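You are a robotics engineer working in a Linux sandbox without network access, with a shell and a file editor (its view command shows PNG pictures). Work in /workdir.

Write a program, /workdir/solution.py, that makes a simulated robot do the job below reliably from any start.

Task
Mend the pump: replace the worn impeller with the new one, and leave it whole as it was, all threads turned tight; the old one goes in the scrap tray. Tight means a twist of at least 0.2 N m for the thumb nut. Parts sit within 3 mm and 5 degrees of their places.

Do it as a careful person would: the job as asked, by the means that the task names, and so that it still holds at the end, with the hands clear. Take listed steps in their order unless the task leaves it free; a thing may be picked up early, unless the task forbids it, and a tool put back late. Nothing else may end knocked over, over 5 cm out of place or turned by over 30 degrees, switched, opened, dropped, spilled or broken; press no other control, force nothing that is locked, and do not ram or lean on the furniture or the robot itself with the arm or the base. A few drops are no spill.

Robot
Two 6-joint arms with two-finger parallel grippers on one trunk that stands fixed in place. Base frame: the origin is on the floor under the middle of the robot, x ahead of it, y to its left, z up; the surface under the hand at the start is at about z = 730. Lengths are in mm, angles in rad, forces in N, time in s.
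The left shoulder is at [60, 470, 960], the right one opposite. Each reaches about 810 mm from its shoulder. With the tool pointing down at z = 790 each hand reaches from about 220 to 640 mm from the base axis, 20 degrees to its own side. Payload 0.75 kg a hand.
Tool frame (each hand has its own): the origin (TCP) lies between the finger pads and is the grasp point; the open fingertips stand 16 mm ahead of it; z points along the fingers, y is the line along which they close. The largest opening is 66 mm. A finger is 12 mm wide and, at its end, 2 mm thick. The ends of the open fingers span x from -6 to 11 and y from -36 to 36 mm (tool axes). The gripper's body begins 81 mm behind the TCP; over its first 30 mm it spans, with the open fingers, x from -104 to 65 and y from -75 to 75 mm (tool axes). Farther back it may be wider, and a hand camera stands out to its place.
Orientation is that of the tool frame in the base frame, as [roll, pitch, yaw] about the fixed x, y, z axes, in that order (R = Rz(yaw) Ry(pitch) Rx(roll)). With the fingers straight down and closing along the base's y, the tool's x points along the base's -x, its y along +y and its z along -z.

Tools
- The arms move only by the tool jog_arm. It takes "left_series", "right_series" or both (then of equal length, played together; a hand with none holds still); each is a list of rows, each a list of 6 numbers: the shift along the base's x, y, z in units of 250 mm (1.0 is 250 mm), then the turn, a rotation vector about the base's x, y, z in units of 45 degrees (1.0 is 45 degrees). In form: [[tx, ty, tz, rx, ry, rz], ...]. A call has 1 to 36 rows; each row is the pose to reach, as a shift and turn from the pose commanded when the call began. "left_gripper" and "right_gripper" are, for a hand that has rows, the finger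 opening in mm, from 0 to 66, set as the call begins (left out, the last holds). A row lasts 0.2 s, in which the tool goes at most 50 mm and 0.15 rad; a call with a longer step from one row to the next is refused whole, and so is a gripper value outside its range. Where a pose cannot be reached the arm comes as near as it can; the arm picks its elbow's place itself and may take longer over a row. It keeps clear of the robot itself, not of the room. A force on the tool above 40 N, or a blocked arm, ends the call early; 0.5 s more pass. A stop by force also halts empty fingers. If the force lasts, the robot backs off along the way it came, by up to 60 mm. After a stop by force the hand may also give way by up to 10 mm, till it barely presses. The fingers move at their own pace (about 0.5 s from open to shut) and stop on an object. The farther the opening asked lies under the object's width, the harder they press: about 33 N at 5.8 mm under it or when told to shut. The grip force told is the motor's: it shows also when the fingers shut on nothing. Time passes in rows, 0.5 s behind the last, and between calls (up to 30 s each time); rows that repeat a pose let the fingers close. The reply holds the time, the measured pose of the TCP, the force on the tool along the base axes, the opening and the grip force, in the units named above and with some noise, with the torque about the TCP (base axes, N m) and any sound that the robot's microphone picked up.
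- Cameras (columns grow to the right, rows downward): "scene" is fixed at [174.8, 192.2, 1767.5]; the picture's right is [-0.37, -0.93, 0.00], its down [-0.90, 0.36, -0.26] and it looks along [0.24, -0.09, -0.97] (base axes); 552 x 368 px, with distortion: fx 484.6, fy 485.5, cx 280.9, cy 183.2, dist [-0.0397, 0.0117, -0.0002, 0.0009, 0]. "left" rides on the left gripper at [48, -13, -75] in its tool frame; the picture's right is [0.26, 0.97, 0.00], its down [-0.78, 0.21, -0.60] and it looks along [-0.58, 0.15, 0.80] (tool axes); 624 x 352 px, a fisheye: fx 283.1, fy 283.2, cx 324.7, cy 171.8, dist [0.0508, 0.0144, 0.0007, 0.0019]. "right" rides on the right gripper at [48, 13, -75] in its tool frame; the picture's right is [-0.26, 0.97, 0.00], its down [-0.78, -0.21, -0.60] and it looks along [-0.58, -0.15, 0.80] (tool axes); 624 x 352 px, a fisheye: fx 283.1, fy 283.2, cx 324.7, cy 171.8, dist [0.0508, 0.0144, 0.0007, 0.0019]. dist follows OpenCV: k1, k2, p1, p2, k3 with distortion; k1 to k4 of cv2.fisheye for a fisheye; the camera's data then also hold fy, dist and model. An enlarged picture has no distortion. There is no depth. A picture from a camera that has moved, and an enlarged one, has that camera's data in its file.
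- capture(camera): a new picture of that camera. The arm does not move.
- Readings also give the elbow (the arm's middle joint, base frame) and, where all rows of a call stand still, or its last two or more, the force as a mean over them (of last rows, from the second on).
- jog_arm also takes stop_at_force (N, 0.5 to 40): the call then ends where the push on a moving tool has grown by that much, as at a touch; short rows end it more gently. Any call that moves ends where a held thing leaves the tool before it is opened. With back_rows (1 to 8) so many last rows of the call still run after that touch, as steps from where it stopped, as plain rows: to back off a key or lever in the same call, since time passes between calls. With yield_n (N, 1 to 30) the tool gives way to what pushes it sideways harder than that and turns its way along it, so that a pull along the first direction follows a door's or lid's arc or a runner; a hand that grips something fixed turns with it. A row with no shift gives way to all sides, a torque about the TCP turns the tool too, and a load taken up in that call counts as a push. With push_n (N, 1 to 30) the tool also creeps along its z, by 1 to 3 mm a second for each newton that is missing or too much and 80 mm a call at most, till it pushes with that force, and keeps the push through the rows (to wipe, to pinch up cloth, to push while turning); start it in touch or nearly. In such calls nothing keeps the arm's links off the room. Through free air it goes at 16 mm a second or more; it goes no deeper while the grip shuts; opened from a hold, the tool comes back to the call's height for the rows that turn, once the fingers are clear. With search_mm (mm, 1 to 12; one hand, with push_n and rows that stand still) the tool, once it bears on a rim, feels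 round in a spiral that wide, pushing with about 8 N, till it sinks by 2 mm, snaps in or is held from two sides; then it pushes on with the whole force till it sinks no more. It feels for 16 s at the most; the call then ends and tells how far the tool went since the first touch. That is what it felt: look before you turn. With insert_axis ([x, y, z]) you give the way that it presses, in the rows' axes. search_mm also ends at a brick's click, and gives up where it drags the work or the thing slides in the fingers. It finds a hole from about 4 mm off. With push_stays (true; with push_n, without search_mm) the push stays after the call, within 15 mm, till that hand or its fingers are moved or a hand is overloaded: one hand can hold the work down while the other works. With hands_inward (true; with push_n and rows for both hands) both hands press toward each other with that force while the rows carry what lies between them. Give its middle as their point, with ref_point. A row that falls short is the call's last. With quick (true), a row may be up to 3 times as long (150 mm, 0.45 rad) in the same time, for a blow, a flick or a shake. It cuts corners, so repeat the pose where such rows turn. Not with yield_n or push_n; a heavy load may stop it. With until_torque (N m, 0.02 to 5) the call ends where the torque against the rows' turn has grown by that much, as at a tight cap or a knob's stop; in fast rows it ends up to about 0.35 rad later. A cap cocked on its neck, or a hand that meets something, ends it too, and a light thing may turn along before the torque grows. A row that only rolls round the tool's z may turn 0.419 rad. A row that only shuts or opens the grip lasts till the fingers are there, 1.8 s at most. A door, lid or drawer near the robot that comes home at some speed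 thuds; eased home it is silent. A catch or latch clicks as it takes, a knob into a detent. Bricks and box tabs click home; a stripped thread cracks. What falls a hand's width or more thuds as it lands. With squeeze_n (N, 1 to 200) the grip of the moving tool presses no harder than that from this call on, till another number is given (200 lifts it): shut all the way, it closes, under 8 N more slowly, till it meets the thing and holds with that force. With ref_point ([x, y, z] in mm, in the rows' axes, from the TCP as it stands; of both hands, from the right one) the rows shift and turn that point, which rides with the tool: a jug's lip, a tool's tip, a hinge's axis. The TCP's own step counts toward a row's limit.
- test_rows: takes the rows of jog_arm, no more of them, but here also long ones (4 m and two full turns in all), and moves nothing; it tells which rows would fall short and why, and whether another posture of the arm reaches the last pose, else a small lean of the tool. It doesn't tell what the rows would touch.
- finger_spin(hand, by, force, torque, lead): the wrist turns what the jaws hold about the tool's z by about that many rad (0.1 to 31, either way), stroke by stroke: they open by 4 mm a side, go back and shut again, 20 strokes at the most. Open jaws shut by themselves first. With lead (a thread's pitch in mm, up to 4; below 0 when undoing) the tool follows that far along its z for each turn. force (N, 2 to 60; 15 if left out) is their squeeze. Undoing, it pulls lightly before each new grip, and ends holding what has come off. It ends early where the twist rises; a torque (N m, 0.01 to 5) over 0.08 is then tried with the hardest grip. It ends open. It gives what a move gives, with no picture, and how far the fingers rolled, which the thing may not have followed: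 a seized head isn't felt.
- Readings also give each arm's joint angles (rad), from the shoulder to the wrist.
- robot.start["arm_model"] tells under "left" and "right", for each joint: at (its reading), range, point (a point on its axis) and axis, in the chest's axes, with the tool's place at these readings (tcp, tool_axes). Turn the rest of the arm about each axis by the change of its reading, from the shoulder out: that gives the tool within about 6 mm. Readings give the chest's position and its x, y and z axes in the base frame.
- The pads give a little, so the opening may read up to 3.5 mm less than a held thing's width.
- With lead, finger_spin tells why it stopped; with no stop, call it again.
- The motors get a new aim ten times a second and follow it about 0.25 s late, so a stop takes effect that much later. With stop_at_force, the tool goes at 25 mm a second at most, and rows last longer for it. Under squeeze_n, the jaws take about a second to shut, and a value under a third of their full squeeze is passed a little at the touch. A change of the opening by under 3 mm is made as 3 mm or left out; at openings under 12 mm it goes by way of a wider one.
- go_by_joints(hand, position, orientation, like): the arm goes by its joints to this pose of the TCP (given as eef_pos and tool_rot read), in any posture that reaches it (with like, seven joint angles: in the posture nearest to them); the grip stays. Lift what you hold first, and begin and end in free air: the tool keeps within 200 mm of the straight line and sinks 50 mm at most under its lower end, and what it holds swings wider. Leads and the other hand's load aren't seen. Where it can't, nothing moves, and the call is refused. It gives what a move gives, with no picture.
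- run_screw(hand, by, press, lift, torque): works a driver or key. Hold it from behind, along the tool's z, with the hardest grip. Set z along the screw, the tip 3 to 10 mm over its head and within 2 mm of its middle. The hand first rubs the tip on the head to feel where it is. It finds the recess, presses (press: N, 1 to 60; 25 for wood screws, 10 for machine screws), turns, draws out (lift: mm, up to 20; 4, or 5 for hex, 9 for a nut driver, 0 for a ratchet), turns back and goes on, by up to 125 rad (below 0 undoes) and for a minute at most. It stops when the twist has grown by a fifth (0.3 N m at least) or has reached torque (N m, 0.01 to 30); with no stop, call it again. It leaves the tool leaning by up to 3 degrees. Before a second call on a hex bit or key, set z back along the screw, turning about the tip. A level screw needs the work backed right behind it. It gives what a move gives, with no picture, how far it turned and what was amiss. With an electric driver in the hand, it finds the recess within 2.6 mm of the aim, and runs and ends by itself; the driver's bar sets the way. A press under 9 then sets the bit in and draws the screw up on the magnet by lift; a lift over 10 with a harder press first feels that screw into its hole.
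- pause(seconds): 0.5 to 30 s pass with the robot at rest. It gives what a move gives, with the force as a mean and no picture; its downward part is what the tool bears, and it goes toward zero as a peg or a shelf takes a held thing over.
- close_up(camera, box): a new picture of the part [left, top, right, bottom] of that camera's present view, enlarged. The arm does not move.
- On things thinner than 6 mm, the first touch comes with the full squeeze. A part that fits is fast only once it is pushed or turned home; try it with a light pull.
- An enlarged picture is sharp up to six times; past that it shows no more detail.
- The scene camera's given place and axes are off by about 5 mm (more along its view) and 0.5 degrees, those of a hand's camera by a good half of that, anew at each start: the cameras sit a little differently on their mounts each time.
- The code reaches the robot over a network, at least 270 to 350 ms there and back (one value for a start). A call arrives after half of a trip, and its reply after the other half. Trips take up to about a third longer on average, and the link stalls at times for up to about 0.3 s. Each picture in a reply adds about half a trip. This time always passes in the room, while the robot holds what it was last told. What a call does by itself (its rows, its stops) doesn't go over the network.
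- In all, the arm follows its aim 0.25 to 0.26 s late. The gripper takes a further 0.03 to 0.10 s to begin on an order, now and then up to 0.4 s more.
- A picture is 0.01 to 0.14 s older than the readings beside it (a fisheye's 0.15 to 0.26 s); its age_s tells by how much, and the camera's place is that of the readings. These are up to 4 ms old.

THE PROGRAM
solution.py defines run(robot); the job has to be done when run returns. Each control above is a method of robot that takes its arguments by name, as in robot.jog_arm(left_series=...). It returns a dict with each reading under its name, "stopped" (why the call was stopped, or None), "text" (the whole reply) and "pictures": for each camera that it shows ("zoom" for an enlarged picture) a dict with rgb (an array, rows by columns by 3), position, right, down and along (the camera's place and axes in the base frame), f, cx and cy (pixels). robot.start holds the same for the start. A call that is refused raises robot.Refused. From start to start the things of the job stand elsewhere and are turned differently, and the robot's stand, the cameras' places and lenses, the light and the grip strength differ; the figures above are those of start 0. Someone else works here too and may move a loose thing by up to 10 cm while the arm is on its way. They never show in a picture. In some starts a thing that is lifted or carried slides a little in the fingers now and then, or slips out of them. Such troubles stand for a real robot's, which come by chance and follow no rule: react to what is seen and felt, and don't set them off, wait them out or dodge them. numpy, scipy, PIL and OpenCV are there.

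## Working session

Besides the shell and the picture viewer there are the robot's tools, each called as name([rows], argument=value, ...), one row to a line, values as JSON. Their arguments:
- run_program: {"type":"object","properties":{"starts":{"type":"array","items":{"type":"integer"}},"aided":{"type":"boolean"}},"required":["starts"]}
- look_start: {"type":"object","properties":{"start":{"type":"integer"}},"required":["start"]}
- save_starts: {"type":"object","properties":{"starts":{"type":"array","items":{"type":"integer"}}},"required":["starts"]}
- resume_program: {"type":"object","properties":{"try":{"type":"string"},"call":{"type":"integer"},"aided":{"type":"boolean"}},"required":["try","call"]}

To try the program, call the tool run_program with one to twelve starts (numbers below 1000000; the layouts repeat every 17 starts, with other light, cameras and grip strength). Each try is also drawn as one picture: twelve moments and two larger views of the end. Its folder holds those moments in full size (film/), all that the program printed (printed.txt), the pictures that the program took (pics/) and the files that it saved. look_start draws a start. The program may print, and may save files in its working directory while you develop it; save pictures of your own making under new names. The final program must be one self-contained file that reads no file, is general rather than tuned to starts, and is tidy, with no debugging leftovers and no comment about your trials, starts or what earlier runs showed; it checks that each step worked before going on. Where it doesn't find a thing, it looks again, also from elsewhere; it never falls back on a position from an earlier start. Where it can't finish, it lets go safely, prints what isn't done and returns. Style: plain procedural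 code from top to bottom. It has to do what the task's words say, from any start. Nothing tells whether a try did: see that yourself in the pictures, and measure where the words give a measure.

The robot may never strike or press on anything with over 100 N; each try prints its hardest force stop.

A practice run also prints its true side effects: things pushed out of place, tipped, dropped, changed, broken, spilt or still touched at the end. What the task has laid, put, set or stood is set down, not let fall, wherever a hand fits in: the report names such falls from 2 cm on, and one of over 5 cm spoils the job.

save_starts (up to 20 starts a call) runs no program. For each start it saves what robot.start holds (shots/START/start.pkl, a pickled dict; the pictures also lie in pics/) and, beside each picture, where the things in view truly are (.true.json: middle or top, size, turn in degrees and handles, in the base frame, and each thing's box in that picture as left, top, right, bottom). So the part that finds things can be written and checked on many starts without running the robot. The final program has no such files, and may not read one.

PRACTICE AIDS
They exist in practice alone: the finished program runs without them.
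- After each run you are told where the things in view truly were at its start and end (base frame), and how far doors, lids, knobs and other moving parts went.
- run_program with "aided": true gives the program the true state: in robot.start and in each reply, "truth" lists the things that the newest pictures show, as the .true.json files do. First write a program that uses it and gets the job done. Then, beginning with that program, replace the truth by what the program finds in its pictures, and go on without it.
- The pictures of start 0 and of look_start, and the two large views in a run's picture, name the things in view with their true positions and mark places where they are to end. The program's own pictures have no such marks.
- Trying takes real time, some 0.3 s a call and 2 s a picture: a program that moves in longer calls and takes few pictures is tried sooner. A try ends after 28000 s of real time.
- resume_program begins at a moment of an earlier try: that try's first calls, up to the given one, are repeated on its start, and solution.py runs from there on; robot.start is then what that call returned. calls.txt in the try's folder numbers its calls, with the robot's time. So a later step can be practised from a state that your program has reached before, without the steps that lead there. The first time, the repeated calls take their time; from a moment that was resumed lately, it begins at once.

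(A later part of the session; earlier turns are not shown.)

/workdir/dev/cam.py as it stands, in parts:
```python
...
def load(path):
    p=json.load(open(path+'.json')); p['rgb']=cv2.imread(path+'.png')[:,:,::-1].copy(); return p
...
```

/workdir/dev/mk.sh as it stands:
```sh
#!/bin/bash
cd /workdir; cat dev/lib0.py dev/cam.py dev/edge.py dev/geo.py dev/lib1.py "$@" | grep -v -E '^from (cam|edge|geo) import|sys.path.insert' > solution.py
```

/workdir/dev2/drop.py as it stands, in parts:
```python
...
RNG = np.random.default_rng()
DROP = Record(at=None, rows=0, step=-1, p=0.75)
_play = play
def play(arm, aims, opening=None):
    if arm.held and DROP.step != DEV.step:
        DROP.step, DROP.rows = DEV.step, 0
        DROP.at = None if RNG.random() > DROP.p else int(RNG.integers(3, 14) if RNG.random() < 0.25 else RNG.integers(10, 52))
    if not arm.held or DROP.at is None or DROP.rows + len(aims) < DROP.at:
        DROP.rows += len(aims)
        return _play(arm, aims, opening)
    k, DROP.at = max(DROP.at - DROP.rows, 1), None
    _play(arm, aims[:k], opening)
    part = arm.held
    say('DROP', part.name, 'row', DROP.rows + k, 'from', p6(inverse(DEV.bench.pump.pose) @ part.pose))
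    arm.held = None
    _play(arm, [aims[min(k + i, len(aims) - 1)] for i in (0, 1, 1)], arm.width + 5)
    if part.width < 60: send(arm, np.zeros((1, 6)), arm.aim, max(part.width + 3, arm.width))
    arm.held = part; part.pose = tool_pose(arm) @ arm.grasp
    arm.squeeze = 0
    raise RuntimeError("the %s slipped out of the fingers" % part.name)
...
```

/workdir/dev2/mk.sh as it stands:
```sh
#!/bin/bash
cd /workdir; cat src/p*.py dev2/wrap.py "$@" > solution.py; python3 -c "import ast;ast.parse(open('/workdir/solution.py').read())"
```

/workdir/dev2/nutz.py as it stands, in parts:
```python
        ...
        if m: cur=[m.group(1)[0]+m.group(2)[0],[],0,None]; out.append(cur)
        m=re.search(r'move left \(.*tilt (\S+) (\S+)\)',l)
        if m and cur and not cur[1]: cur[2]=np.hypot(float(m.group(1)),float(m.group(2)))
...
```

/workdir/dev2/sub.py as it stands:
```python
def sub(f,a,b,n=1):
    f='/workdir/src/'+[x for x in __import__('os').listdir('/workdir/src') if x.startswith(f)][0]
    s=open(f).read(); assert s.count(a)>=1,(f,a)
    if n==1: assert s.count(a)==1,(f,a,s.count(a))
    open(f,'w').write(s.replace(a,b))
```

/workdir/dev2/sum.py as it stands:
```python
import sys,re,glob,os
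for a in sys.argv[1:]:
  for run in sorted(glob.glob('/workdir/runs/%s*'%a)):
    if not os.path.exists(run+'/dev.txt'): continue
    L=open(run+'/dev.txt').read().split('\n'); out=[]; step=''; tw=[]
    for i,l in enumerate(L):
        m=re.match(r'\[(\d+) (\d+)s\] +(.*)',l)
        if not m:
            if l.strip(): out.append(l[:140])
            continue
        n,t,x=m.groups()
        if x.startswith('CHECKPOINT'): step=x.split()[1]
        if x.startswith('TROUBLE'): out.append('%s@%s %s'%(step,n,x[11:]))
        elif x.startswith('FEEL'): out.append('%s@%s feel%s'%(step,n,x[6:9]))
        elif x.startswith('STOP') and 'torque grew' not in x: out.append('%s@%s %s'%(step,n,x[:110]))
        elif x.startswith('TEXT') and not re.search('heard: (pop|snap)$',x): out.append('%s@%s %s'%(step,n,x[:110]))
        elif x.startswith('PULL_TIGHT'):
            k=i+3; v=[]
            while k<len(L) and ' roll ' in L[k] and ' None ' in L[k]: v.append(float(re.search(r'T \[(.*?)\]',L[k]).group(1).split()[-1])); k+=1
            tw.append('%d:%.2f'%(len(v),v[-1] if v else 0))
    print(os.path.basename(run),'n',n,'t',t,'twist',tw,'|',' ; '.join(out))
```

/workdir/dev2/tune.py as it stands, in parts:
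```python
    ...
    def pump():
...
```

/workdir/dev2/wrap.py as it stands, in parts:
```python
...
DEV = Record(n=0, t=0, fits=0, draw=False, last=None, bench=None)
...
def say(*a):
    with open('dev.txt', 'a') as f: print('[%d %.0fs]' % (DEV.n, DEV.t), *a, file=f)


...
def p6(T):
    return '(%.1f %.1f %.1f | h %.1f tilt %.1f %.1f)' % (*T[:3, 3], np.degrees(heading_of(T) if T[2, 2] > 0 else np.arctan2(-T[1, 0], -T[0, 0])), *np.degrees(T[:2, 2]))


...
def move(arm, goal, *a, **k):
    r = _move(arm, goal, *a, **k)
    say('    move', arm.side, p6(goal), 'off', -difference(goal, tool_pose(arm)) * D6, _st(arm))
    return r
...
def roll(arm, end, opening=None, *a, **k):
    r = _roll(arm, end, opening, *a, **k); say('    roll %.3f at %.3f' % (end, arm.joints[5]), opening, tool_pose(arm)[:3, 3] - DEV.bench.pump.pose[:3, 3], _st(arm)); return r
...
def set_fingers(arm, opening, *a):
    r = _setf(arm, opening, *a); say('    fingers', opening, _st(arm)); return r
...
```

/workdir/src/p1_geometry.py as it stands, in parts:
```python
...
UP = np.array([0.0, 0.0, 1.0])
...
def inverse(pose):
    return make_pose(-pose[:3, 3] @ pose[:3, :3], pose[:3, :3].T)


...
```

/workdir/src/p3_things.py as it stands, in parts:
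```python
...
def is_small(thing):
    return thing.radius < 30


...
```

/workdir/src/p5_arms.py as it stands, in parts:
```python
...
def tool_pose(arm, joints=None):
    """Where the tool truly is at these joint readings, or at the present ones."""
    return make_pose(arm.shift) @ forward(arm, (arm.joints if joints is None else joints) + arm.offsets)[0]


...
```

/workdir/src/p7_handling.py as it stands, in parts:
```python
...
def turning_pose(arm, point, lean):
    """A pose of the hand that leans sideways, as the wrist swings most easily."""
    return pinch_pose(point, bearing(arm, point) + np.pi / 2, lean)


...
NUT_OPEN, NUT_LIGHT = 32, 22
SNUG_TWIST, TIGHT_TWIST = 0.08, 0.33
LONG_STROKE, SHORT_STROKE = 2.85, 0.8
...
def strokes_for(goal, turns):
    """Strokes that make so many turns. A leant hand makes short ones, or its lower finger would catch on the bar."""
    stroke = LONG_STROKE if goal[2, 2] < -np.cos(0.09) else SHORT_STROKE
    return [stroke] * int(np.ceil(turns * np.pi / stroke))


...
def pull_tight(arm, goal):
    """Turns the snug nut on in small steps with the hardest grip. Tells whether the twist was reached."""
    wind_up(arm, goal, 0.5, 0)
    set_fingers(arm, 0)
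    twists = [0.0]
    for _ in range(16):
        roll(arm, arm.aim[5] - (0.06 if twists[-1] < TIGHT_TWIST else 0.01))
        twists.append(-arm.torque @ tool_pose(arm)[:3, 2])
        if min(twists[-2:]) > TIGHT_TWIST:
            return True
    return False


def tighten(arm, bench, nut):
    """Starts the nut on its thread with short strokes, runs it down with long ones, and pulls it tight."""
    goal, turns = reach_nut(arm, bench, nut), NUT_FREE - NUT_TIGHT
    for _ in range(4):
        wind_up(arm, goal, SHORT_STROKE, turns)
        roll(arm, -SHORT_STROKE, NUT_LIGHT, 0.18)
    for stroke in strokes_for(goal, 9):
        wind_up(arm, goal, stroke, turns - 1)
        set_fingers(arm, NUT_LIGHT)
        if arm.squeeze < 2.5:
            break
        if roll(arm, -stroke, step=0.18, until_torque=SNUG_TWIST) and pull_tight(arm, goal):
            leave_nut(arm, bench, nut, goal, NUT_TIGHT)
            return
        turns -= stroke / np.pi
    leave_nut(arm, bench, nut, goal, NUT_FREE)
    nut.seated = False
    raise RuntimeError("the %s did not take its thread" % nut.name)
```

```bash
cd /workdir && awk '/CHECKPOINT 11/,/CHECKPOINT 12/' runs/046_start138/dev.txt | grep -v " fit " | cut -c1-175 | sed -n '22,135p' | sed 's/T \[[^]]*\]//; s/move left//'
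```

```text
[575 1243s] FASTEN right thumb nut
[575 1243s] INSTALL right thumb nut
[575 1243s] PICK left right thumb nut
[576 1248s]      (456.8 309.5 964.8 | h -20.1 tilt 11.2 -4.1) off [-1.3   0.48  0.1   0.1   0.31  0.01] F [-1.3 -0.2 -0.5]  w 66.0 0
[577 1251s]      (456.8 309.5 810.5 | h -20.1 tilt 11.2 -4.1) off [ 2.15 -1.26  1.83  0.03 -0.03 -0.06] F [-1.8 -0.1 -1.2]  w 66.0 0
[579 1254s]      (456.0 308.8 784.4 | h -20.2 tilt 11.2 -4.1) off [ 1.3  -0.    1.21  0.06 -0.11 -0.14] F [-0.6  0.1 -0.9]  w 39.0 0
[580 1256s]      (456.0 308.8 768.4 | h -20.2 tilt 11.2 -4.1) off [-0.03  0.45  0.57  0.03  0.03 -0.03] F [-3.5  0.5 -0.9]  w 39.0 0
[580 1256s]     settle 0 off [-0.03  0.45  0.57  0.03  0.03 -0.03] trim [-0.47  2.21 -2.49  1.15  0.83  0.31]
[581 1257s]     fingers 0 F [-0.8 -0.6  0.2]  w 24.3 33
[582 1259s]      (456.4 309.2 784.2 | h -20.2 tilt 11.2 -4.1) off [-0.17  0.19 -1.24  0.11  0.06  0.12] F [ 0.7  0.1 -1.8]  w 24.3 33
[582 1259s] INSERT left
[583 1262s]      (456.2 309.3 924.0 | h -20.1 tilt 11.1 -4.0) off [-1.3  -0.25 -1.12  0.07  0.05  0.07] F [-1.3  0.3 -1.2]  w 24.3 33
[584 1266s]      (530.0 61.6 924.0 | h -39.9 tilt 9.2 -7.6) off [ 0.52  0.45 -0.7  -0.1   0.07  0.11] F [ 7.2 -5.1  1. ]  w 24.3 33
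[585 1268s]      (530.0 61.6 900.4 | h -39.9 tilt 9.2 -7.6) off [-0.43  0.09 -1.63 -0.02  0.07 -0.04] F [ 3.  -3.4 -0.3]  w 24.3 33
[586 1268s] CHECK_GRASP left
[588 1272s]      (529.8 61.7 890.8 | h -39.9 tilt 9.2 -7.7) off [-0.88  0.7  -0.84  0.27  0.18 -0.08] F [-6.6  4.6 -2.7]  w 24.3 33
[592 1278s]     settle 4 off [-0.22 -0.26 -2.78  0.01 -0.01  0.12] trim [-0.76  2.78 -5.98  1.5   3.25 -3.17]
[593 1280s]      (529.8 61.7 882.8 | h -39.9 tilt 9.2 -7.7) off [-0.16 -0.31  2.2  -0.04 -0.08 -0.23] F [-3.4  3.7 -0.8]  w 24.3 32
[594 1282s]      (529.7 61.4 879.3 | h -40.1 tilt 9.2 -7.7) off [ 0.46 -0.18  5.48 -0.31 -0.45 -0.02] F [ 4.8 -3.3  7.3]  w 24.3 33
[595 1287s]     FEEL (1.0,) off [ 0.68 -0.34  5.59 -0.21 -0.31  0.02] F [ 3.  -2.9  6.6]  w 24.3 33
[595 1287s] TROUBLE in insert the right thumb nut did not go on
[595 1287s] RECOVER
[596 1289s]      (530.3 61.1 904.9 | h -40.1 tilt 9.5 -7.9) off [-0.25  0.42 -1.43  0.03  0.03 -0.29] F [ 7.2 -5.   0.6]  w 24.3 33
[597 1291s]      (530.1 61.5 924.0 | h -40.4 tilt 9.4 -7.9) off [-0.05 -0.08  0.98 -0.06 -0.07 -0.09] F [ 5.4 -4.7  1.3]  w 24.3 33
[597 1291s] FASTEN right thumb nut
[597 1291s] INSTALL right thumb nut
[597 1291s] PARK left right thumb nut
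[598 1295s]      (415.5 17.1 925.0 | h -50.8 tilt 7.6 -9.3) off [ 2.11  1.32 -2.04  0.06 -0.04  0.  ] F [ 3.1 -3.9  0. ]  w 24.3 33
[599 1298s]      (415.5 17.1 797.2 | h -50.8 tilt 7.6 -9.3) off [ 1.22 -0.61  0.08  0.07 -0.06 -0.27] F [-1.   2.3 -0.2]  w 24.3 33
[599 1298s] SET_DOWN left
[599 1298s] CHECK_GRASP left
[601 1301s]      (414.5 18.3 795.0 | h -50.9 tilt 11.4 -13.7) off [-0.07 -0.63 -2.11 -0.01 -0.02  0.12] F [ 3.4 -2.7 -1.9]  w 24.3 32
[602 1302s]      (414.5 18.3 784.0 | h -50.9 tilt 11.4 -13.7) off [-0.57  1.81 -1.54  0.33  0.42 -0.06] F [-2.4  3.4 -1.7]  w 24.3 32
[603 1304s]      (414.5 18.3 775.0 | h -50.9 tilt 11.4 -13.7) off [ 0.47  0.23  0.15 -0.07 -0.08 -0.08] F [ 3.2 -2.8 -1.2]  w 24.3 33
[604 1306s]      (414.5 18.3 766.0 | h -50.9 tilt 11.4 -13.7) off [ 0.53 -1.17  4.11 -0.25 -0.07 -0.04] F [-2.4  2.4  0.8]  w 24.3 33
[605 1308s]     fingers 39 F [ 2.  -2.8 -0.7]  w 39.3 0
[606 1310s]      (415.1 16.0 782.5 | h -50.7 tilt 11.6 -14.1) off [ 0.57 -0.12  0.83 -0.08 -0.18  0.1 ] F [ 1.9 -1.4 -0.7]  w 39.3 0
[607 1312s]      (415.1 16.0 812.5 | h -50.7 tilt 11.6 -14.1) off [-0.73  0.96  1.19 -0.15 -0.01 -0.16] F [-2.3  2.3 -1.2]  w 66.0 0
[608 1312s] PICK left right thumb nut
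[609 1315s]      (417.9 15.0 808.0 | h -50.8 tilt 7.6 -9.3) off [ 0.55  1.45  0.99  0.37  0.12 -0.23] F [-4.3  3.6 -0.4]  w 66.0 0
[611 1317s]      (418.3 15.1 782.4 | h -50.7 tilt 7.6 -9.2) off [ 0.85 -0.65 -0.66 -0.08  0.01 -0.19] F [ 3.  -4.8 -0.8]  w 39.0 0
[612 1319s]      (418.3 15.1 766.4 | h -50.7 tilt 7.6 -9.2) off [ 0.05 -0.8   3.09 -0.11 -0.18  0.19] F [-3.4  4.4  0.7]  w 39.0 0
[616 1325s]     settle 4 off [-0.15 -0.26  0.85 -0.24 -0.2   0.07] trim [ 0.11  2.47 -1.6   2.06  1.26 -0.68]
[617 1327s]     fingers 0 F [ 1.7 -2.7  0.6]  w 24.3 33
[618 1329s]      (418.9 13.6 782.6 | h -50.6 tilt 8.0 -9.9) off [ 0.03  0.78 -2.78  0.08  0.   -0.01] F [ 3.  -3.3 -1.4]  w 24.3 33
[618 1329s] INSERT left
[619 1332s]      (418.9 14.4 924.0 | h -50.6 tilt 8.0 -9.8) off [-1.19  1.21 -0.69  0.12  0.04  0.03] F [-1.5  2.5 -1.1]  w 24.3 32
[620 1335s]      (531.3 60.7 924.0 | h -39.8 tilt 9.7 -8.2) off [-1.01  0.64 -3.76  0.2   0.5  -0.06] F [-4.1  4.7 -3.6]  w 24.3 33
[621 1336s]      (531.3 60.7 901.3 | h -39.8 tilt 9.7 -8.2) off [-0.2   0.42 -2.66 -0.04 -0.06  0.01] F [ 7.  -5.8  0. ]  w 24.3 33
[622 1336s] CHECK_GRASP left
[624 1340s]      (530.9 60.5 889.1 | h -39.9 tilt 9.7 -8.2) off [-0.72  0.26  2.54 -0.   -0.03 -0.07] F [-7.1  5.2 -3.2]  w 24.3 33
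[628 1346s]     settle 4 off [ 0.42 -0.12 -0.59 -0.25 -0.29  0.06] trim [ 0.86  4.99 -7.57  1.2   4.51  0.14]
[629 1348s]      (530.9 60.5 881.1 | h -39.9 tilt 9.7 -8.2) off [-0.12 -0.04 -0.48  0.01  0.1  -0.04] F [ 0.6 -0.8  1.2]  w 24.3 33
[630 1350s]      (530.8 60.5 877.6 | h -39.9 tilt 9.7 -8.2) off [ 0.2  -0.21  3.02 -0.02  0.05 -0.  ] F [-2.5  3.  -0.6]  w 24.3 33
[631 1352s]     fingers 35 F [ 6.6 -4.5  0.2]  w 35.4 0
[632 1354s]      (530.6 60.1 889.2 | h -39.7 tilt 9.6 -8.4) off [-0.98  1.04 -1.36  0.2   0.08 -0.05] F [-3.2  3.1 -1.1]  w 35.4 0
[633 1356s]      (530.6 60.1 919.2 | h -39.7 tilt 9.6 -8.4) off [ 0.36  0.11 -2.61  0.13  0.15  0.05] F [ 6.6 -5.7  1. ]  w 66.0 0
[633 1356s] IS_ON_SEAT left right thumb nut
[635 1356s] TIGHTEN left right thumb nut
[636 1360s]      (530.6 61.6 914.6 | h -39.8 tilt 8.7 -7.3) off [-1.21  0.65 -7.42  0.32  0.53 -0.09] F [ 8.9 -7.7  0.8]  w 66.0 0
[638 1362s]      (530.8 61.4 894.8 | h -39.8 tilt 8.7 -7.3) off [-0.58  0.05 -3.79  0.08  0.17 -0.02] F [ 5.5 -3.4 -0.2]  w 32.1 0
[639 1364s]      (530.8 61.4 876.4 | h -39.8 tilt 8.7 -7.3) off [-0.6   0.4  -0.96  0.24  0.22 -0.21] F [-5.1  3.9 -2.4]  w 32.1 0
[643 1370s]     settle 4 off [ 0.78 -0.93  3.06 -0.31 -0.2   0.07] trim [ 0.94  2.32 -9.36  1.    4.62 -1.21]
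[645 1373s]     roll 0.800 at 0.787 32 [ -0.35 -65.74 136.46] F [ 6.  -5.5  0.9]  w 32.1 0
[646 1377s]     roll -0.800 at -0.780 22 [ -1.63 -66.91 137.61] F [ 2.7 -2.9  4.5]  w 25.5 21
[647 1380s]     roll 0.800 at 0.785 32 [ -1.23 -66.62 137.74] F [ 5.4 -4.2  0.7]  w 31.5 0
[648 1381s]      (530.8 61.4 876.4 | h 1.4 tilt 8.9 -7.6) off [ 0.17 -0.3  -1.28  0.19 -0.14 -0.09] F [ 1.4 -0.5 -0.7]  w 31.5 0
[651 1386s]     settle 3 off [ 0.32  0.33 -0.09 -0.07  0.13  0.02] trim [ 1.03  1.73 -1.17 -0.16  1.49  0.41]
[653 1390s]     roll -0.800 at -0.786 22 [ -1.91 -64.73 134.56] F [-6.4  5.1 -2.4]  w 25.5 20
[654 1393s]     roll 0.800 at 0.787 32 [ -0.71 -64.76 134.7 ] F [-0.7 -0.2 -1.5]  w 32.4 0
[655 1396s]     roll -0.800 at -0.786 22 [ -1.74 -65.17 134.32] F [-1.9  0.8  0. ]  w 25.5 21
[656 1399s]     roll 0.800 at 0.782 32 [ -1.61 -64.67 133.99] F [ 5.1 -4.5  0.2]  w 32.4 0
[657 1403s]     roll -0.800 at -0.784 22 [ -1.9  -64.53 135.47] F [-6.5  4.6  0.3]  w 25.5 20
[658 1405s]     roll 0.800 at 0.787 32 [ -1.5  -64.05 135.11] F [-1.2  1.2 -1.5]  w 32.4 0
[659 1407s]     fingers 22 F [-2.2  2.2 -0.4]  w 25.2 20
[660 1410s] STOP stopped in row 7 (left hand): the torque grew by the amount asked; the commanded pose is now the measured one
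[661 1411s]     roll -0.800 at -0.327 None [ -1.78 -65.11 136.17] F [-6.4  5.8 -9.1]  w 24.9 18
[661 1411s] PULL_TIGHT left
[662 1414s]     roll 0.500 at 0.490 32 [ -1.69 -64.75 133.91] F [ 7.4 -5.5  0.4]  w 31.8 0
[663 1415s]      (530.8 61.4 872.8 | h -15.4 tilt 8.6 -7.5) off [-0.38  0.23  2.32 -0.01 -0.04 -0.15] F [-7.2  5.9 -2.3]  w 31.8 0
[664 1417s]     settle 1 off [-0.41 -0.01 -0.41 -0.12  0.02  0.03] trim [ 1.01  2.66  0.12  0.   -1.08  0.46]
[666 1419s]     fingers 0 F [-6.9  5.7 -2.6]  w 25.2 33
[667 1420s]     roll 0.430 at 0.445 None [ -1.92 -64.88 130.6 ] F [-5.4  3.6 -0.9]  w 25.2 33
[668 1422s]     roll 0.370 at 0.384 None [ -1.81 -64.96 130.62] F [-0.3  0.1  0.1]  w 25.2 33
[669 1423s]     roll 0.310 at 0.320 None [ -1.92 -64.87 130.8 ] F [-7.2  5.6  0.2]  w 25.2 33
[670 1424s]     roll 0.250 at 0.266 None [ -1.91 -64.88 130.92] F [ 2.3 -1.1  0.7]  w 24.9 33
[671 1425s]     roll 0.190 at 0.201 None [ -1.82 -64.86 130.89] F [ 1.5 -1.3 -0.1]  w 24.9 32
[672 1426s]     roll 0.130 at 0.141 None [ -1.82 -64.87 130.91] F [-0.1  1.1 -0.5]  w 24.9 33
[673 1427s]     roll 0.070 at 0.080 None [ -1.82 -64.87 130.99] F [0.2 0.7 0.7]  w 24.9 33
[674 1428s]     roll 0.010 at 0.025 None [ -1.81 -64.86 131.01] F [-0.4  1.  -1. ]  w 24.9 33
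[675 1429s]     roll -0.050 at -0.040 None [ -1.53 -64.86 130.78] F [ 7.2 -4.8  6.2]  w 24.9 33
[676 1430s]     roll -0.110 at -0.102 None [ -1.57 -64.88 130.72] F [ 6.2 -4.6  5.4]  w 24.9 33
[677 1431s]     roll -0.170 at -0.163 None [ -1.38 -64.69 130.51] F [ 7.4 -4.8  6.3]  w 24.9 32
[678 1432s]     roll -0.230 at -0.221 None [ -1.41 -64.71 130.46] F [ 3.6 -4.   3.7]  w 24.9 32
[679 1433s]     roll -0.290 at -0.275 None [ -1.39 -64.71 130.51] F [ 5.7 -2.6  5.8]  w 25.2 32
[680 1435s]     roll -0.350 at -0.342 None [ -1.6  -64.6  130.58] F [ 4.  -3.2 -0.2]  w 25.2 33
[681 1436s]     roll -0.410 at -0.397 None [ -1.79 -64.51 130.6 ] F [ 0.1 -0.1  0.8]  w 25.2 33
[682 1437s]     roll -0.470 at -0.455 None [ -1.7  -64.4  130.48] F [-0.6  1.2 -0.2]  w 25.2 33
[683 1439s]     roll 0.800 at 0.791 32 [ -1.17 -64.31 131.26] F [-0.2  1.1 -1.5]  w 32.1 0
[684 1441s]     fingers 22 F [ 5.3 -4.8  2.8]  w 25.2 20
[685 1446s]     roll -0.800 at -0.790 None [ -1.48 -64.3  130.83] F [ 2.  -1.1  0.6]  w 25.2 19
[686 1448s]     roll 0.800 at 0.785 32 [ -0.93 -64.18 133.9 ] F [-0.4  0.6  0.8]  w 32.1 0
[687 1450s]     fingers 22 F [ 2.6 -1.6  3.3]  w 25.2 28
[688 1453s] STOP stopped in row 6 (left hand): the torque grew by the amount asked; the commanded pose is now the measured one
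[689 1454s]     roll -0.800 at -0.145 None [ -1.45 -65.17 134.29] F [-7.6  6.4 -5. ]  w 24.6 19
[689 1454s] PULL_TIGHT left
[690 1456s]     roll 0.500 at 0.487 32 [ -1.86 -64.7  131.43] F [-4.1  3.6 -1.4]  w 31.8 0
[691 1458s]     fingers 0 F [ 0.1 -0.1 -0.4]  w 24.9 33
[692 1459s]     roll 0.440 at 0.447 None [ -2.04 -64.59 131.46] F [-2.1  1.3  0.1]  w 24.6 33
[693 1460s]     roll 0.380 at 0.381 None [ -2.26 -64.37 131.41] F [-7.2  5.5 -1.1]  w 24.6 33
[694 1461s]     roll 0.320 at 0.329 None [ -2.07 -64.48 131.41] F [-3.6  3.4 -0.8]  w 24.6 33
[695 1462s]     roll 0.260 at 0.268 None [ -2.14 -64.38 131.36] F [-0.9  1.3  0.3]  w 24.6 33
[696 1463s]     roll 0.200 at 0.210 None [ -2.06 -64.36 131.42] F [-3.   1.9 -0.2]  w 24.3 33
[697 1464s]     roll 0.140 at 0.152 None [ -2.14 -64.37 131.56] F [-3.2  2.8  0.1]  w 24.3 34
```

```bash
cd /workdir && python3 dev2/sum.py 046 041 | cut -c1-150; awk '/CHECKPOINT 11/,/CHECKPOINT 12/' runs/046_start138/dev.txt | grep -E "roll -0.800|PULL_T" | cut -c1-175 | sed -E 's/ +/ /g; s/^\[([0-9]+) [0-9]+s\]/\1/; s/roll -0.800//' | head -50
```

```text
046_start138 n 1040 t 2068 twist ['0:0.00', '16:0.02', '16:0.01', '16:0.03', '16:0.00', '16:0.03', '16:0.04', '16:0.00', '16:0.02', '0:0.00', '13:0.37
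046_start139 n 674 t 1496 twist ['10:0.38', '13:0.37'] | 01@61 park the right thumb nut slipped out of the fingers ; 02@142 set_down the left thumb nu
041_start105 n 651 t 1435 twist ['8:0.33', '14:0.33'] | 06@194 STOP stopped in row 11 (left hand): the held thing left the tool; the commanded pose is
041_start107 n 527 t 1175 twist ['7:0.38', '7:0.37'] | 10@367 feel1.0 ; 10@368 feel1.5 ; 10@369 feel2.0 ; 10@370 feel2.5 ; 10@371 feel3.0 ; 12@467 fee
041_start109 n 548 t 1261 twist ['13:0.33', '11:0.40'] | 07@302 feel1.0 ; 10@383 feel1.0 ; 12@489 feel1.0 ; 12@490 feel1.5
041_start112 n 550 t 1250 twist ['5:0.33', '8:0.39'] | 10@377 feel1.0 ; 10@378 feel1.5 ; 10@379 feel2.0 ; 10@380 feel2.5 ; 12@488 feel1.0
041_start121 n 588 t 1306 twist ['0:0.00', '6:0.38', '10:0.35'] | 11@420 feel1.0
041_start122 n 565 t 1335 twist ['7:0.37', '7:0.34'] | 11@405 feel1.0 ; 11@406 feel1.5 ; 11@407 feel2.0 ; 11@408 feel2.5 ; 12@480 STOP stopped in row 
041_start123 n 528 t 1197 twist ['8:0.37', '11:0.36'] | 10@368 feel1.0 ; 10@369 feel1.5 ; 10@370 feel2.0 ; 12@469 feel1.0 ; 12@470 feel1.5
041_start124 n 526 t 1189 twist ['5:0.36', '8:0.35'] | 11@392 feel1.0 ; 11@393 feel1.5 ; 12@467 feel1.0
041_start125 n 559 t 1210 twist ['5:0.36', '0:0.00'] | 08@332 feel1.0 ; 11@419 feel1.0 ; 11@420 feel1.5 ; 12@499 feel1.0 ; 12@500 feel1.5
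041_start126 n 576 t 1274 twist ['13:0.30', '10:0.33'] | 
041_start127 n 516 t 1136 twist ['10:0.37', '7:0.36'] | 10@358 feel1.0
041_start129 n 554 t 1281 twist ['14:0.38', '6:0.35'] | 04@162 STOP stopped in row 5 (left hand): the held thing left the tool; the commanded pose is 
646  at -0.780 22 [ -1.63 -66.91 137.61] F [ 2.7 -2.9 4.5] T [0.03 0.41 0. ] w 25.5 21
653  at -0.786 22 [ -1.91 -64.73 134.56] F [-6.4 5.1 -2.4] T [-0.18 0.14 0.05] w 25.5 20
655  at -0.786 22 [ -1.74 -65.17 134.32] F [-1.9 0.8 0. ] T [-0.15 0.22 0.04] w 25.5 21
657  at -0.784 22 [ -1.9 -64.53 135.47] F [-6.5 4.6 0.3] T [-0.1 0.19 0.03] w 25.5 20
661  at -0.327 None [ -1.78 -65.11 136.17] F [-6.4 5.8 -9.1] T [-0.21 -0.05 0. ] w 24.9 18
661 PULL_TIGHT left
685  at -0.790 None [ -1.48 -64.3 130.83] F [ 2. -1.1 0.6] T [0. 0.25 0.03] w 25.2 19
689  at -0.145 None [ -1.45 -65.17 134.29] F [-7.6 6.4 -5. ] T [-0.17 -0.13 0.01] w 24.6 19
689 PULL_TIGHT left
711  at -0.439 None [ -1.66 -65.39 133.29] F [-3.7 2.2 -0.3] T [-0.1 -0.1 0.01] w 25.2 20
711 PULL_TIGHT left
733  at -0.430 None [ -2.08 -65.21 131.78] F [-4.6 2.7 -1.1] T [-0.16 -0.07 0.03] w 25.2 19
733 PULL_TIGHT left
754  at -0.787 None [ -2.25 -66.11 135.77] F [ 4.9 -4.5 8.2] T [0.13 0.39 0.04] w 25.5 20
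763  at -0.788 None [ -2.53 -64.25 132.14] F [ 1.9 -2.8 0.1] T [-0.03 0.37 0.04] w 25.5 20
767  at -0.151 None [ -3.01 -63.96 132.27] F [-7.2 5.5 -2.2] T [-0.22 -0.11 0.02] w 24.6 18
767 PULL_TIGHT left
789  at -0.477 None [ -2.92 -63.83 133.32] F [-6. 6.3 -9.6] T [-0.21 0.05 0. ] w 25.5 21
789 PULL_TIGHT left
810  at -0.788 None [ -2.83 -64.67 135.49] F [ 8. -5.6 6.7] T [0.12 0.33 0.01] w 25.5 20
819  at -0.790 None [ -2.49 -65.77 130.6 ] F [-1.6 1.4 0.1] T [-0.12 0.26 0.01] w 25.5 21
823  at -0.296 None [ -2.19 -65.09 131.22] F [-3.2 1.5 0.6] T [-0.13 -0.11 0.03] w 24.9 19
823 PULL_TIGHT left
845  at -0.183 None [ -3.18 -64.13 130.23] F [-7.7 5.5 -2.1] T [-0.21 -0.13 0.06] w 24.6 18
845 PULL_TIGHT left
867  at -0.588 None [ -3.06 -64.49 133.28] F [-5.7 5.9 -4.6] T [-0.17 -0.03 -0.04] w 25.5 21
867 PULL_TIGHT left
888  at -0.795 None [ -3.08 -64.62 134.26] F [ 4.3 -3.8 -0.4] T [0.09 0.33 0.04] w 25.2 20
891  at -0.790 None [ -2.98 -64.09 133.06] F [-7. 5.8 -1.8] T [-0.14 0.22 0.06] w 25.2 20
894  at -0.793 None [ -2.65 -64.37 133.4 ] F [ 1.9 -1.7 5.6] T [0.07 0.35 0.05] w 24.9 20
904  at -0.279 None [ -2.52 -64.26 131.57] F [-7.6 4.6 -2.6] T [-0.2 -0.15 0.03] w 24.6 18
904 PULL_TIGHT left
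```

```bash
cd /workdir && cat > dev2/tw.py <<'E'
import pickle,glob,sys,numpy as np,os
from scipy.spatial.transform import Rotation as R
for run in sorted(sum([glob.glob('/workdir/runs/%s*'%a) for a in sys.argv[1:]],[])):
    L=pickle.load(open(run+'/log.pkl','rb'))
    for i,l in enumerate(L):
        if 'torque grew' in (l['r'].get('stopped') or ''):
            def tw(r): z=R.from_euler('xyz',r['left_tool_rot']).as_matrix()[:,2]; return -np.array(r['left_torque'])@z, r['left_torque'][2], np.degrees(np.arccos(-z[2]))
            k=i+1
            while L[k]['kw'].get('left_gripper')!=0: k+=1
            k+=1; seq=[]
            while L[k]['name']=='jog_arm' and 'left_gripper' not in L[k]['kw']: seq.append(tw(L[k]['r'])[:2]); k+=1
            a=tw(l['r'])
            print(os.path.basename(run)[9:],'lean %2.0f stop %.2f/%.2f |'%(a[2],a[0],a[1]),' '.join('%d'%(100*s[0]) for s in seq),'| z %d'%(100*seq[-1][1]) if a[2]>5 else '')
E
python3 dev2/tw.py 041 046 043
```

```text
105 lean  3 stop -0.14/-0.13 | 20 18 26 29 33 28 36 33 
105 lean  1 stop -0.13/-0.13 | 7 14 18 21 25 15 15 16 26 31 34 29 37 32 
107 lean  3 stop -0.12/-0.13 | 17 24 26 35 27 38 37 
107 lean  3 stop -0.10/-0.10 | 15 16 25 26 27 34 36 
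109 lean 12 stop -0.14/-0.11 | 18 25 25 26 22 7 14 19 29 38 28 42 38 | z 33
109 lean  0 stop -0.12/-0.12 | 16 17 21 20 27 34 23 34 31 37 39 
112 lean 13 stop -0.19/-0.17 | 17 22 23 33 33 | z 33
112 lean  2 stop -0.16/-0.16 | 14 17 21 24 30 32 36 38 
121 lean 14 stop -0.08/-0.08 | 7 7 8 4 9 7 9 7 8 12 10 11 10 15 17 16 | z 6
121 lean 14 stop -0.19/-0.15 | 23 32 35 24 38 37 | z 38
121 lean  5 stop -0.07/-0.06 | 19 27 28 28 28 23 8 22 32 35 
122 lean  3 stop -0.12/-0.12 | 16 22 21 31 31 32 37 
122 lean  1 stop -0.12/-0.12 | 16 21 21 26 25 39 33 
123 lean  2 stop -0.11/-0.12 | 17 15 25 24 29 31 38 36 
123 lean  2 stop -0.09/-0.09 | 15 11 22 21 25 29 28 39 31 39 36 
124 lean  3 stop -0.14/-0.14 | 22 25 29 33 36 
124 lean  3 stop -0.14/-0.13 | 18 22 29 29 37 27 38 35 
125 lean  1 stop -0.17/-0.17 | 22 23 29 36 35 
125 lean  1 stop -0.06/-0.06 | 18 27 26 26 36 32 
126 lean 13 stop -0.09/-0.08 | 10 20 18 26 23 29 18 16 1 19 31 35 38 | z 30
126 lean  1 stop -0.13/-0.13 | 14 17 19 23 23 25 29 30 35 32 
127 lean  1 stop -0.12/-0.12 | 7 17 16 25 25 26 39 31 37 36 
127 lean  1 stop -0.12/-0.12 | 24 21 25 29 32 37 35 
129 lean 12 stop -0.14/-0.11 | 10 15 19 20 25 24 17 20 26 30 39 30 40 43 | z 38
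129 lean  2 stop -0.08/-0.08 | 21 23 31 28 35 35 
1006 lean  3 stop -0.12/-0.12 | 17 22 23 23 29 31 35 34 
1006 lean  2 stop -0.15/-0.15 | 12 16 27 22 26 31 36 36 
1009 lean  1 stop -0.09/-0.09 | 25 23 17 15 28 27 32 30 37 38 
1009 lean  2 stop -0.10/-0.10 | 20 24 26 29 32 33 26 38 37 
1010 lean 13 stop 0.02/0.01 | 8 7 4 5 7 9 7 11 4 8 12 9 8 9 10 8 | z 2
1010 lean 13 stop -0.19/-0.14 | 12 12 18 21 21 18 24 29 35 26 38 37 | z 33
1010 lean  1 stop -0.11/-0.11 | 12 13 18 17 26 29 31 37 36 
138 lean 14 stop -0.06/-0.07 | 3 4 5 6 7 3 7 10 8 12 12 11 15 14 12 15 | z 5
138 lean 14 stop -0.02/0.00 | 1 4 3 6 6 9 8 14 11 18 14 17 18 14 16 14 | z 2
138 lean 14 stop -0.02/-0.04 | 3 4 6 1 2 9 11 10 12 14 15 14 13 14 12 15 | z 1
138 lean 14 stop -0.00/-0.04 | 4 2 3 2 1 9 5 7 13 12 13 15 11 14 18 15 | z 3
138 lean 14 stop -0.07/-0.06 | 2 4 0 4 5 3 11 5 9 11 12 12 14 19 17 15 | z 0
138 lean 14 stop -0.05/-0.06 | 0 3 2 3 4 3 6 4 12 14 11 18 16 16 17 17 | z 3
138 lean 15 stop 0.01/-0.03 | 5 1 5 5 2 5 6 9 7 8 12 11 14 12 12 19 | z 4
138 lean 14 stop -0.05/-0.05 | 8 0 7 3 4 6 6 8 9 14 13 14 16 13 18 16 | z 0
138 lean 15 stop -0.05/-0.02 | 3 1 3 2 2 6 5 6 4 6 14 16 11 13 12 15 | z 2
138 lean 14 stop -0.09/-0.10 | 9 10 9 4 14 15 19 25 21 18 21 26 34 38 35 | z 28
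138 lean  5 stop -0.06/-0.06 | 10 15 17 20 17 15 15 22 24 28 32 38 35 | z 37
139 lean  3 stop -0.09/-0.09 | 18 12 19 17 23 28 35 26 36 38 
139 lean  1 stop -0.14/-0.14 | 17 19 18 23 17 15 23 29 31 34 27 34 36 
```

```bash
cd /workdir && python3 - <<'E'
exec(open('dev2/sub.py').read())
sub('p7','''        twists.append(-arm.torque @ tool_pose(arm)[:3, 2])
        if min(twists[-2:]) > TIGHT_TWIST:
            return True
    return False
''','''        twists.append(arm.torque[2])
        if min(twists[-2:]) > TIGHT_TWIST or len(twists) > 4 and max(twists) < SNUG_TWIST:
            break
    return min(twists[-2:]) > TIGHT_TWIST
''')
sub('p7','SNUG_TWIST, TIGHT_TWIST = 0.08, 0.33','SNUG_TWIST, TIGHT_TWIST = 0.08, 0.31')
sub('p7','''        if roll(arm, -stroke, step=0.18, until_torque=SNUG_TWIST) and pull_tight(arm, goal):
''','''        snug = roll(arm, -stroke, step=0.18, until_torque=SNUG_TWIST if turns < 2.5 else TIGHT_TWIST)
        if snug and pull_tight(arm, goal):
''')
sub('p7','for stroke in strokes_for(goal, 9):','for stroke in strokes_for(goal, 10):')
s=open('dev2/drop.py').read()
s=s.replace('''    if not arm.held or DROP.at is None or''','''    if arm.held and DROP.at is not None and is_small(arm.held) and DEV.step >= 8 and not getattr(arm.held, 'tumbled', 0):
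        if tool_pose(arm)[2, 3] < 900: return _play(arm, aims, opening)
        part, DROP.at = arm.held, None; part.tumbled = 1
        here = tool_pose(arm)
        move(arm, turning_pose(arm, here[:3, 3], 0)); move(arm, turning_pose(arm, here[:3, 3] - 40 * UP, -RNG.uniform(1.1, 1.55)))
        say('DROP', part.name, 'row', 0, 'from', p6(inverse(DEV.bench.pump.pose) @ part.pose))
        arm.held = None; set_fingers(arm, 40); move(arm, here)
        arm.held = part; part.pose = tool_pose(arm) @ arm.grasp; arm.squeeze = 0
        raise RuntimeError("the %s slipped out of the fingers" % part.name)
    if not arm.held or DROP.at is None or''').replace('p=0.75','p=0.85')
open('dev2/drop.py','w').write(s)
E
dev2/mk.sh dev2/drop.py
```

```text
(no output)
```

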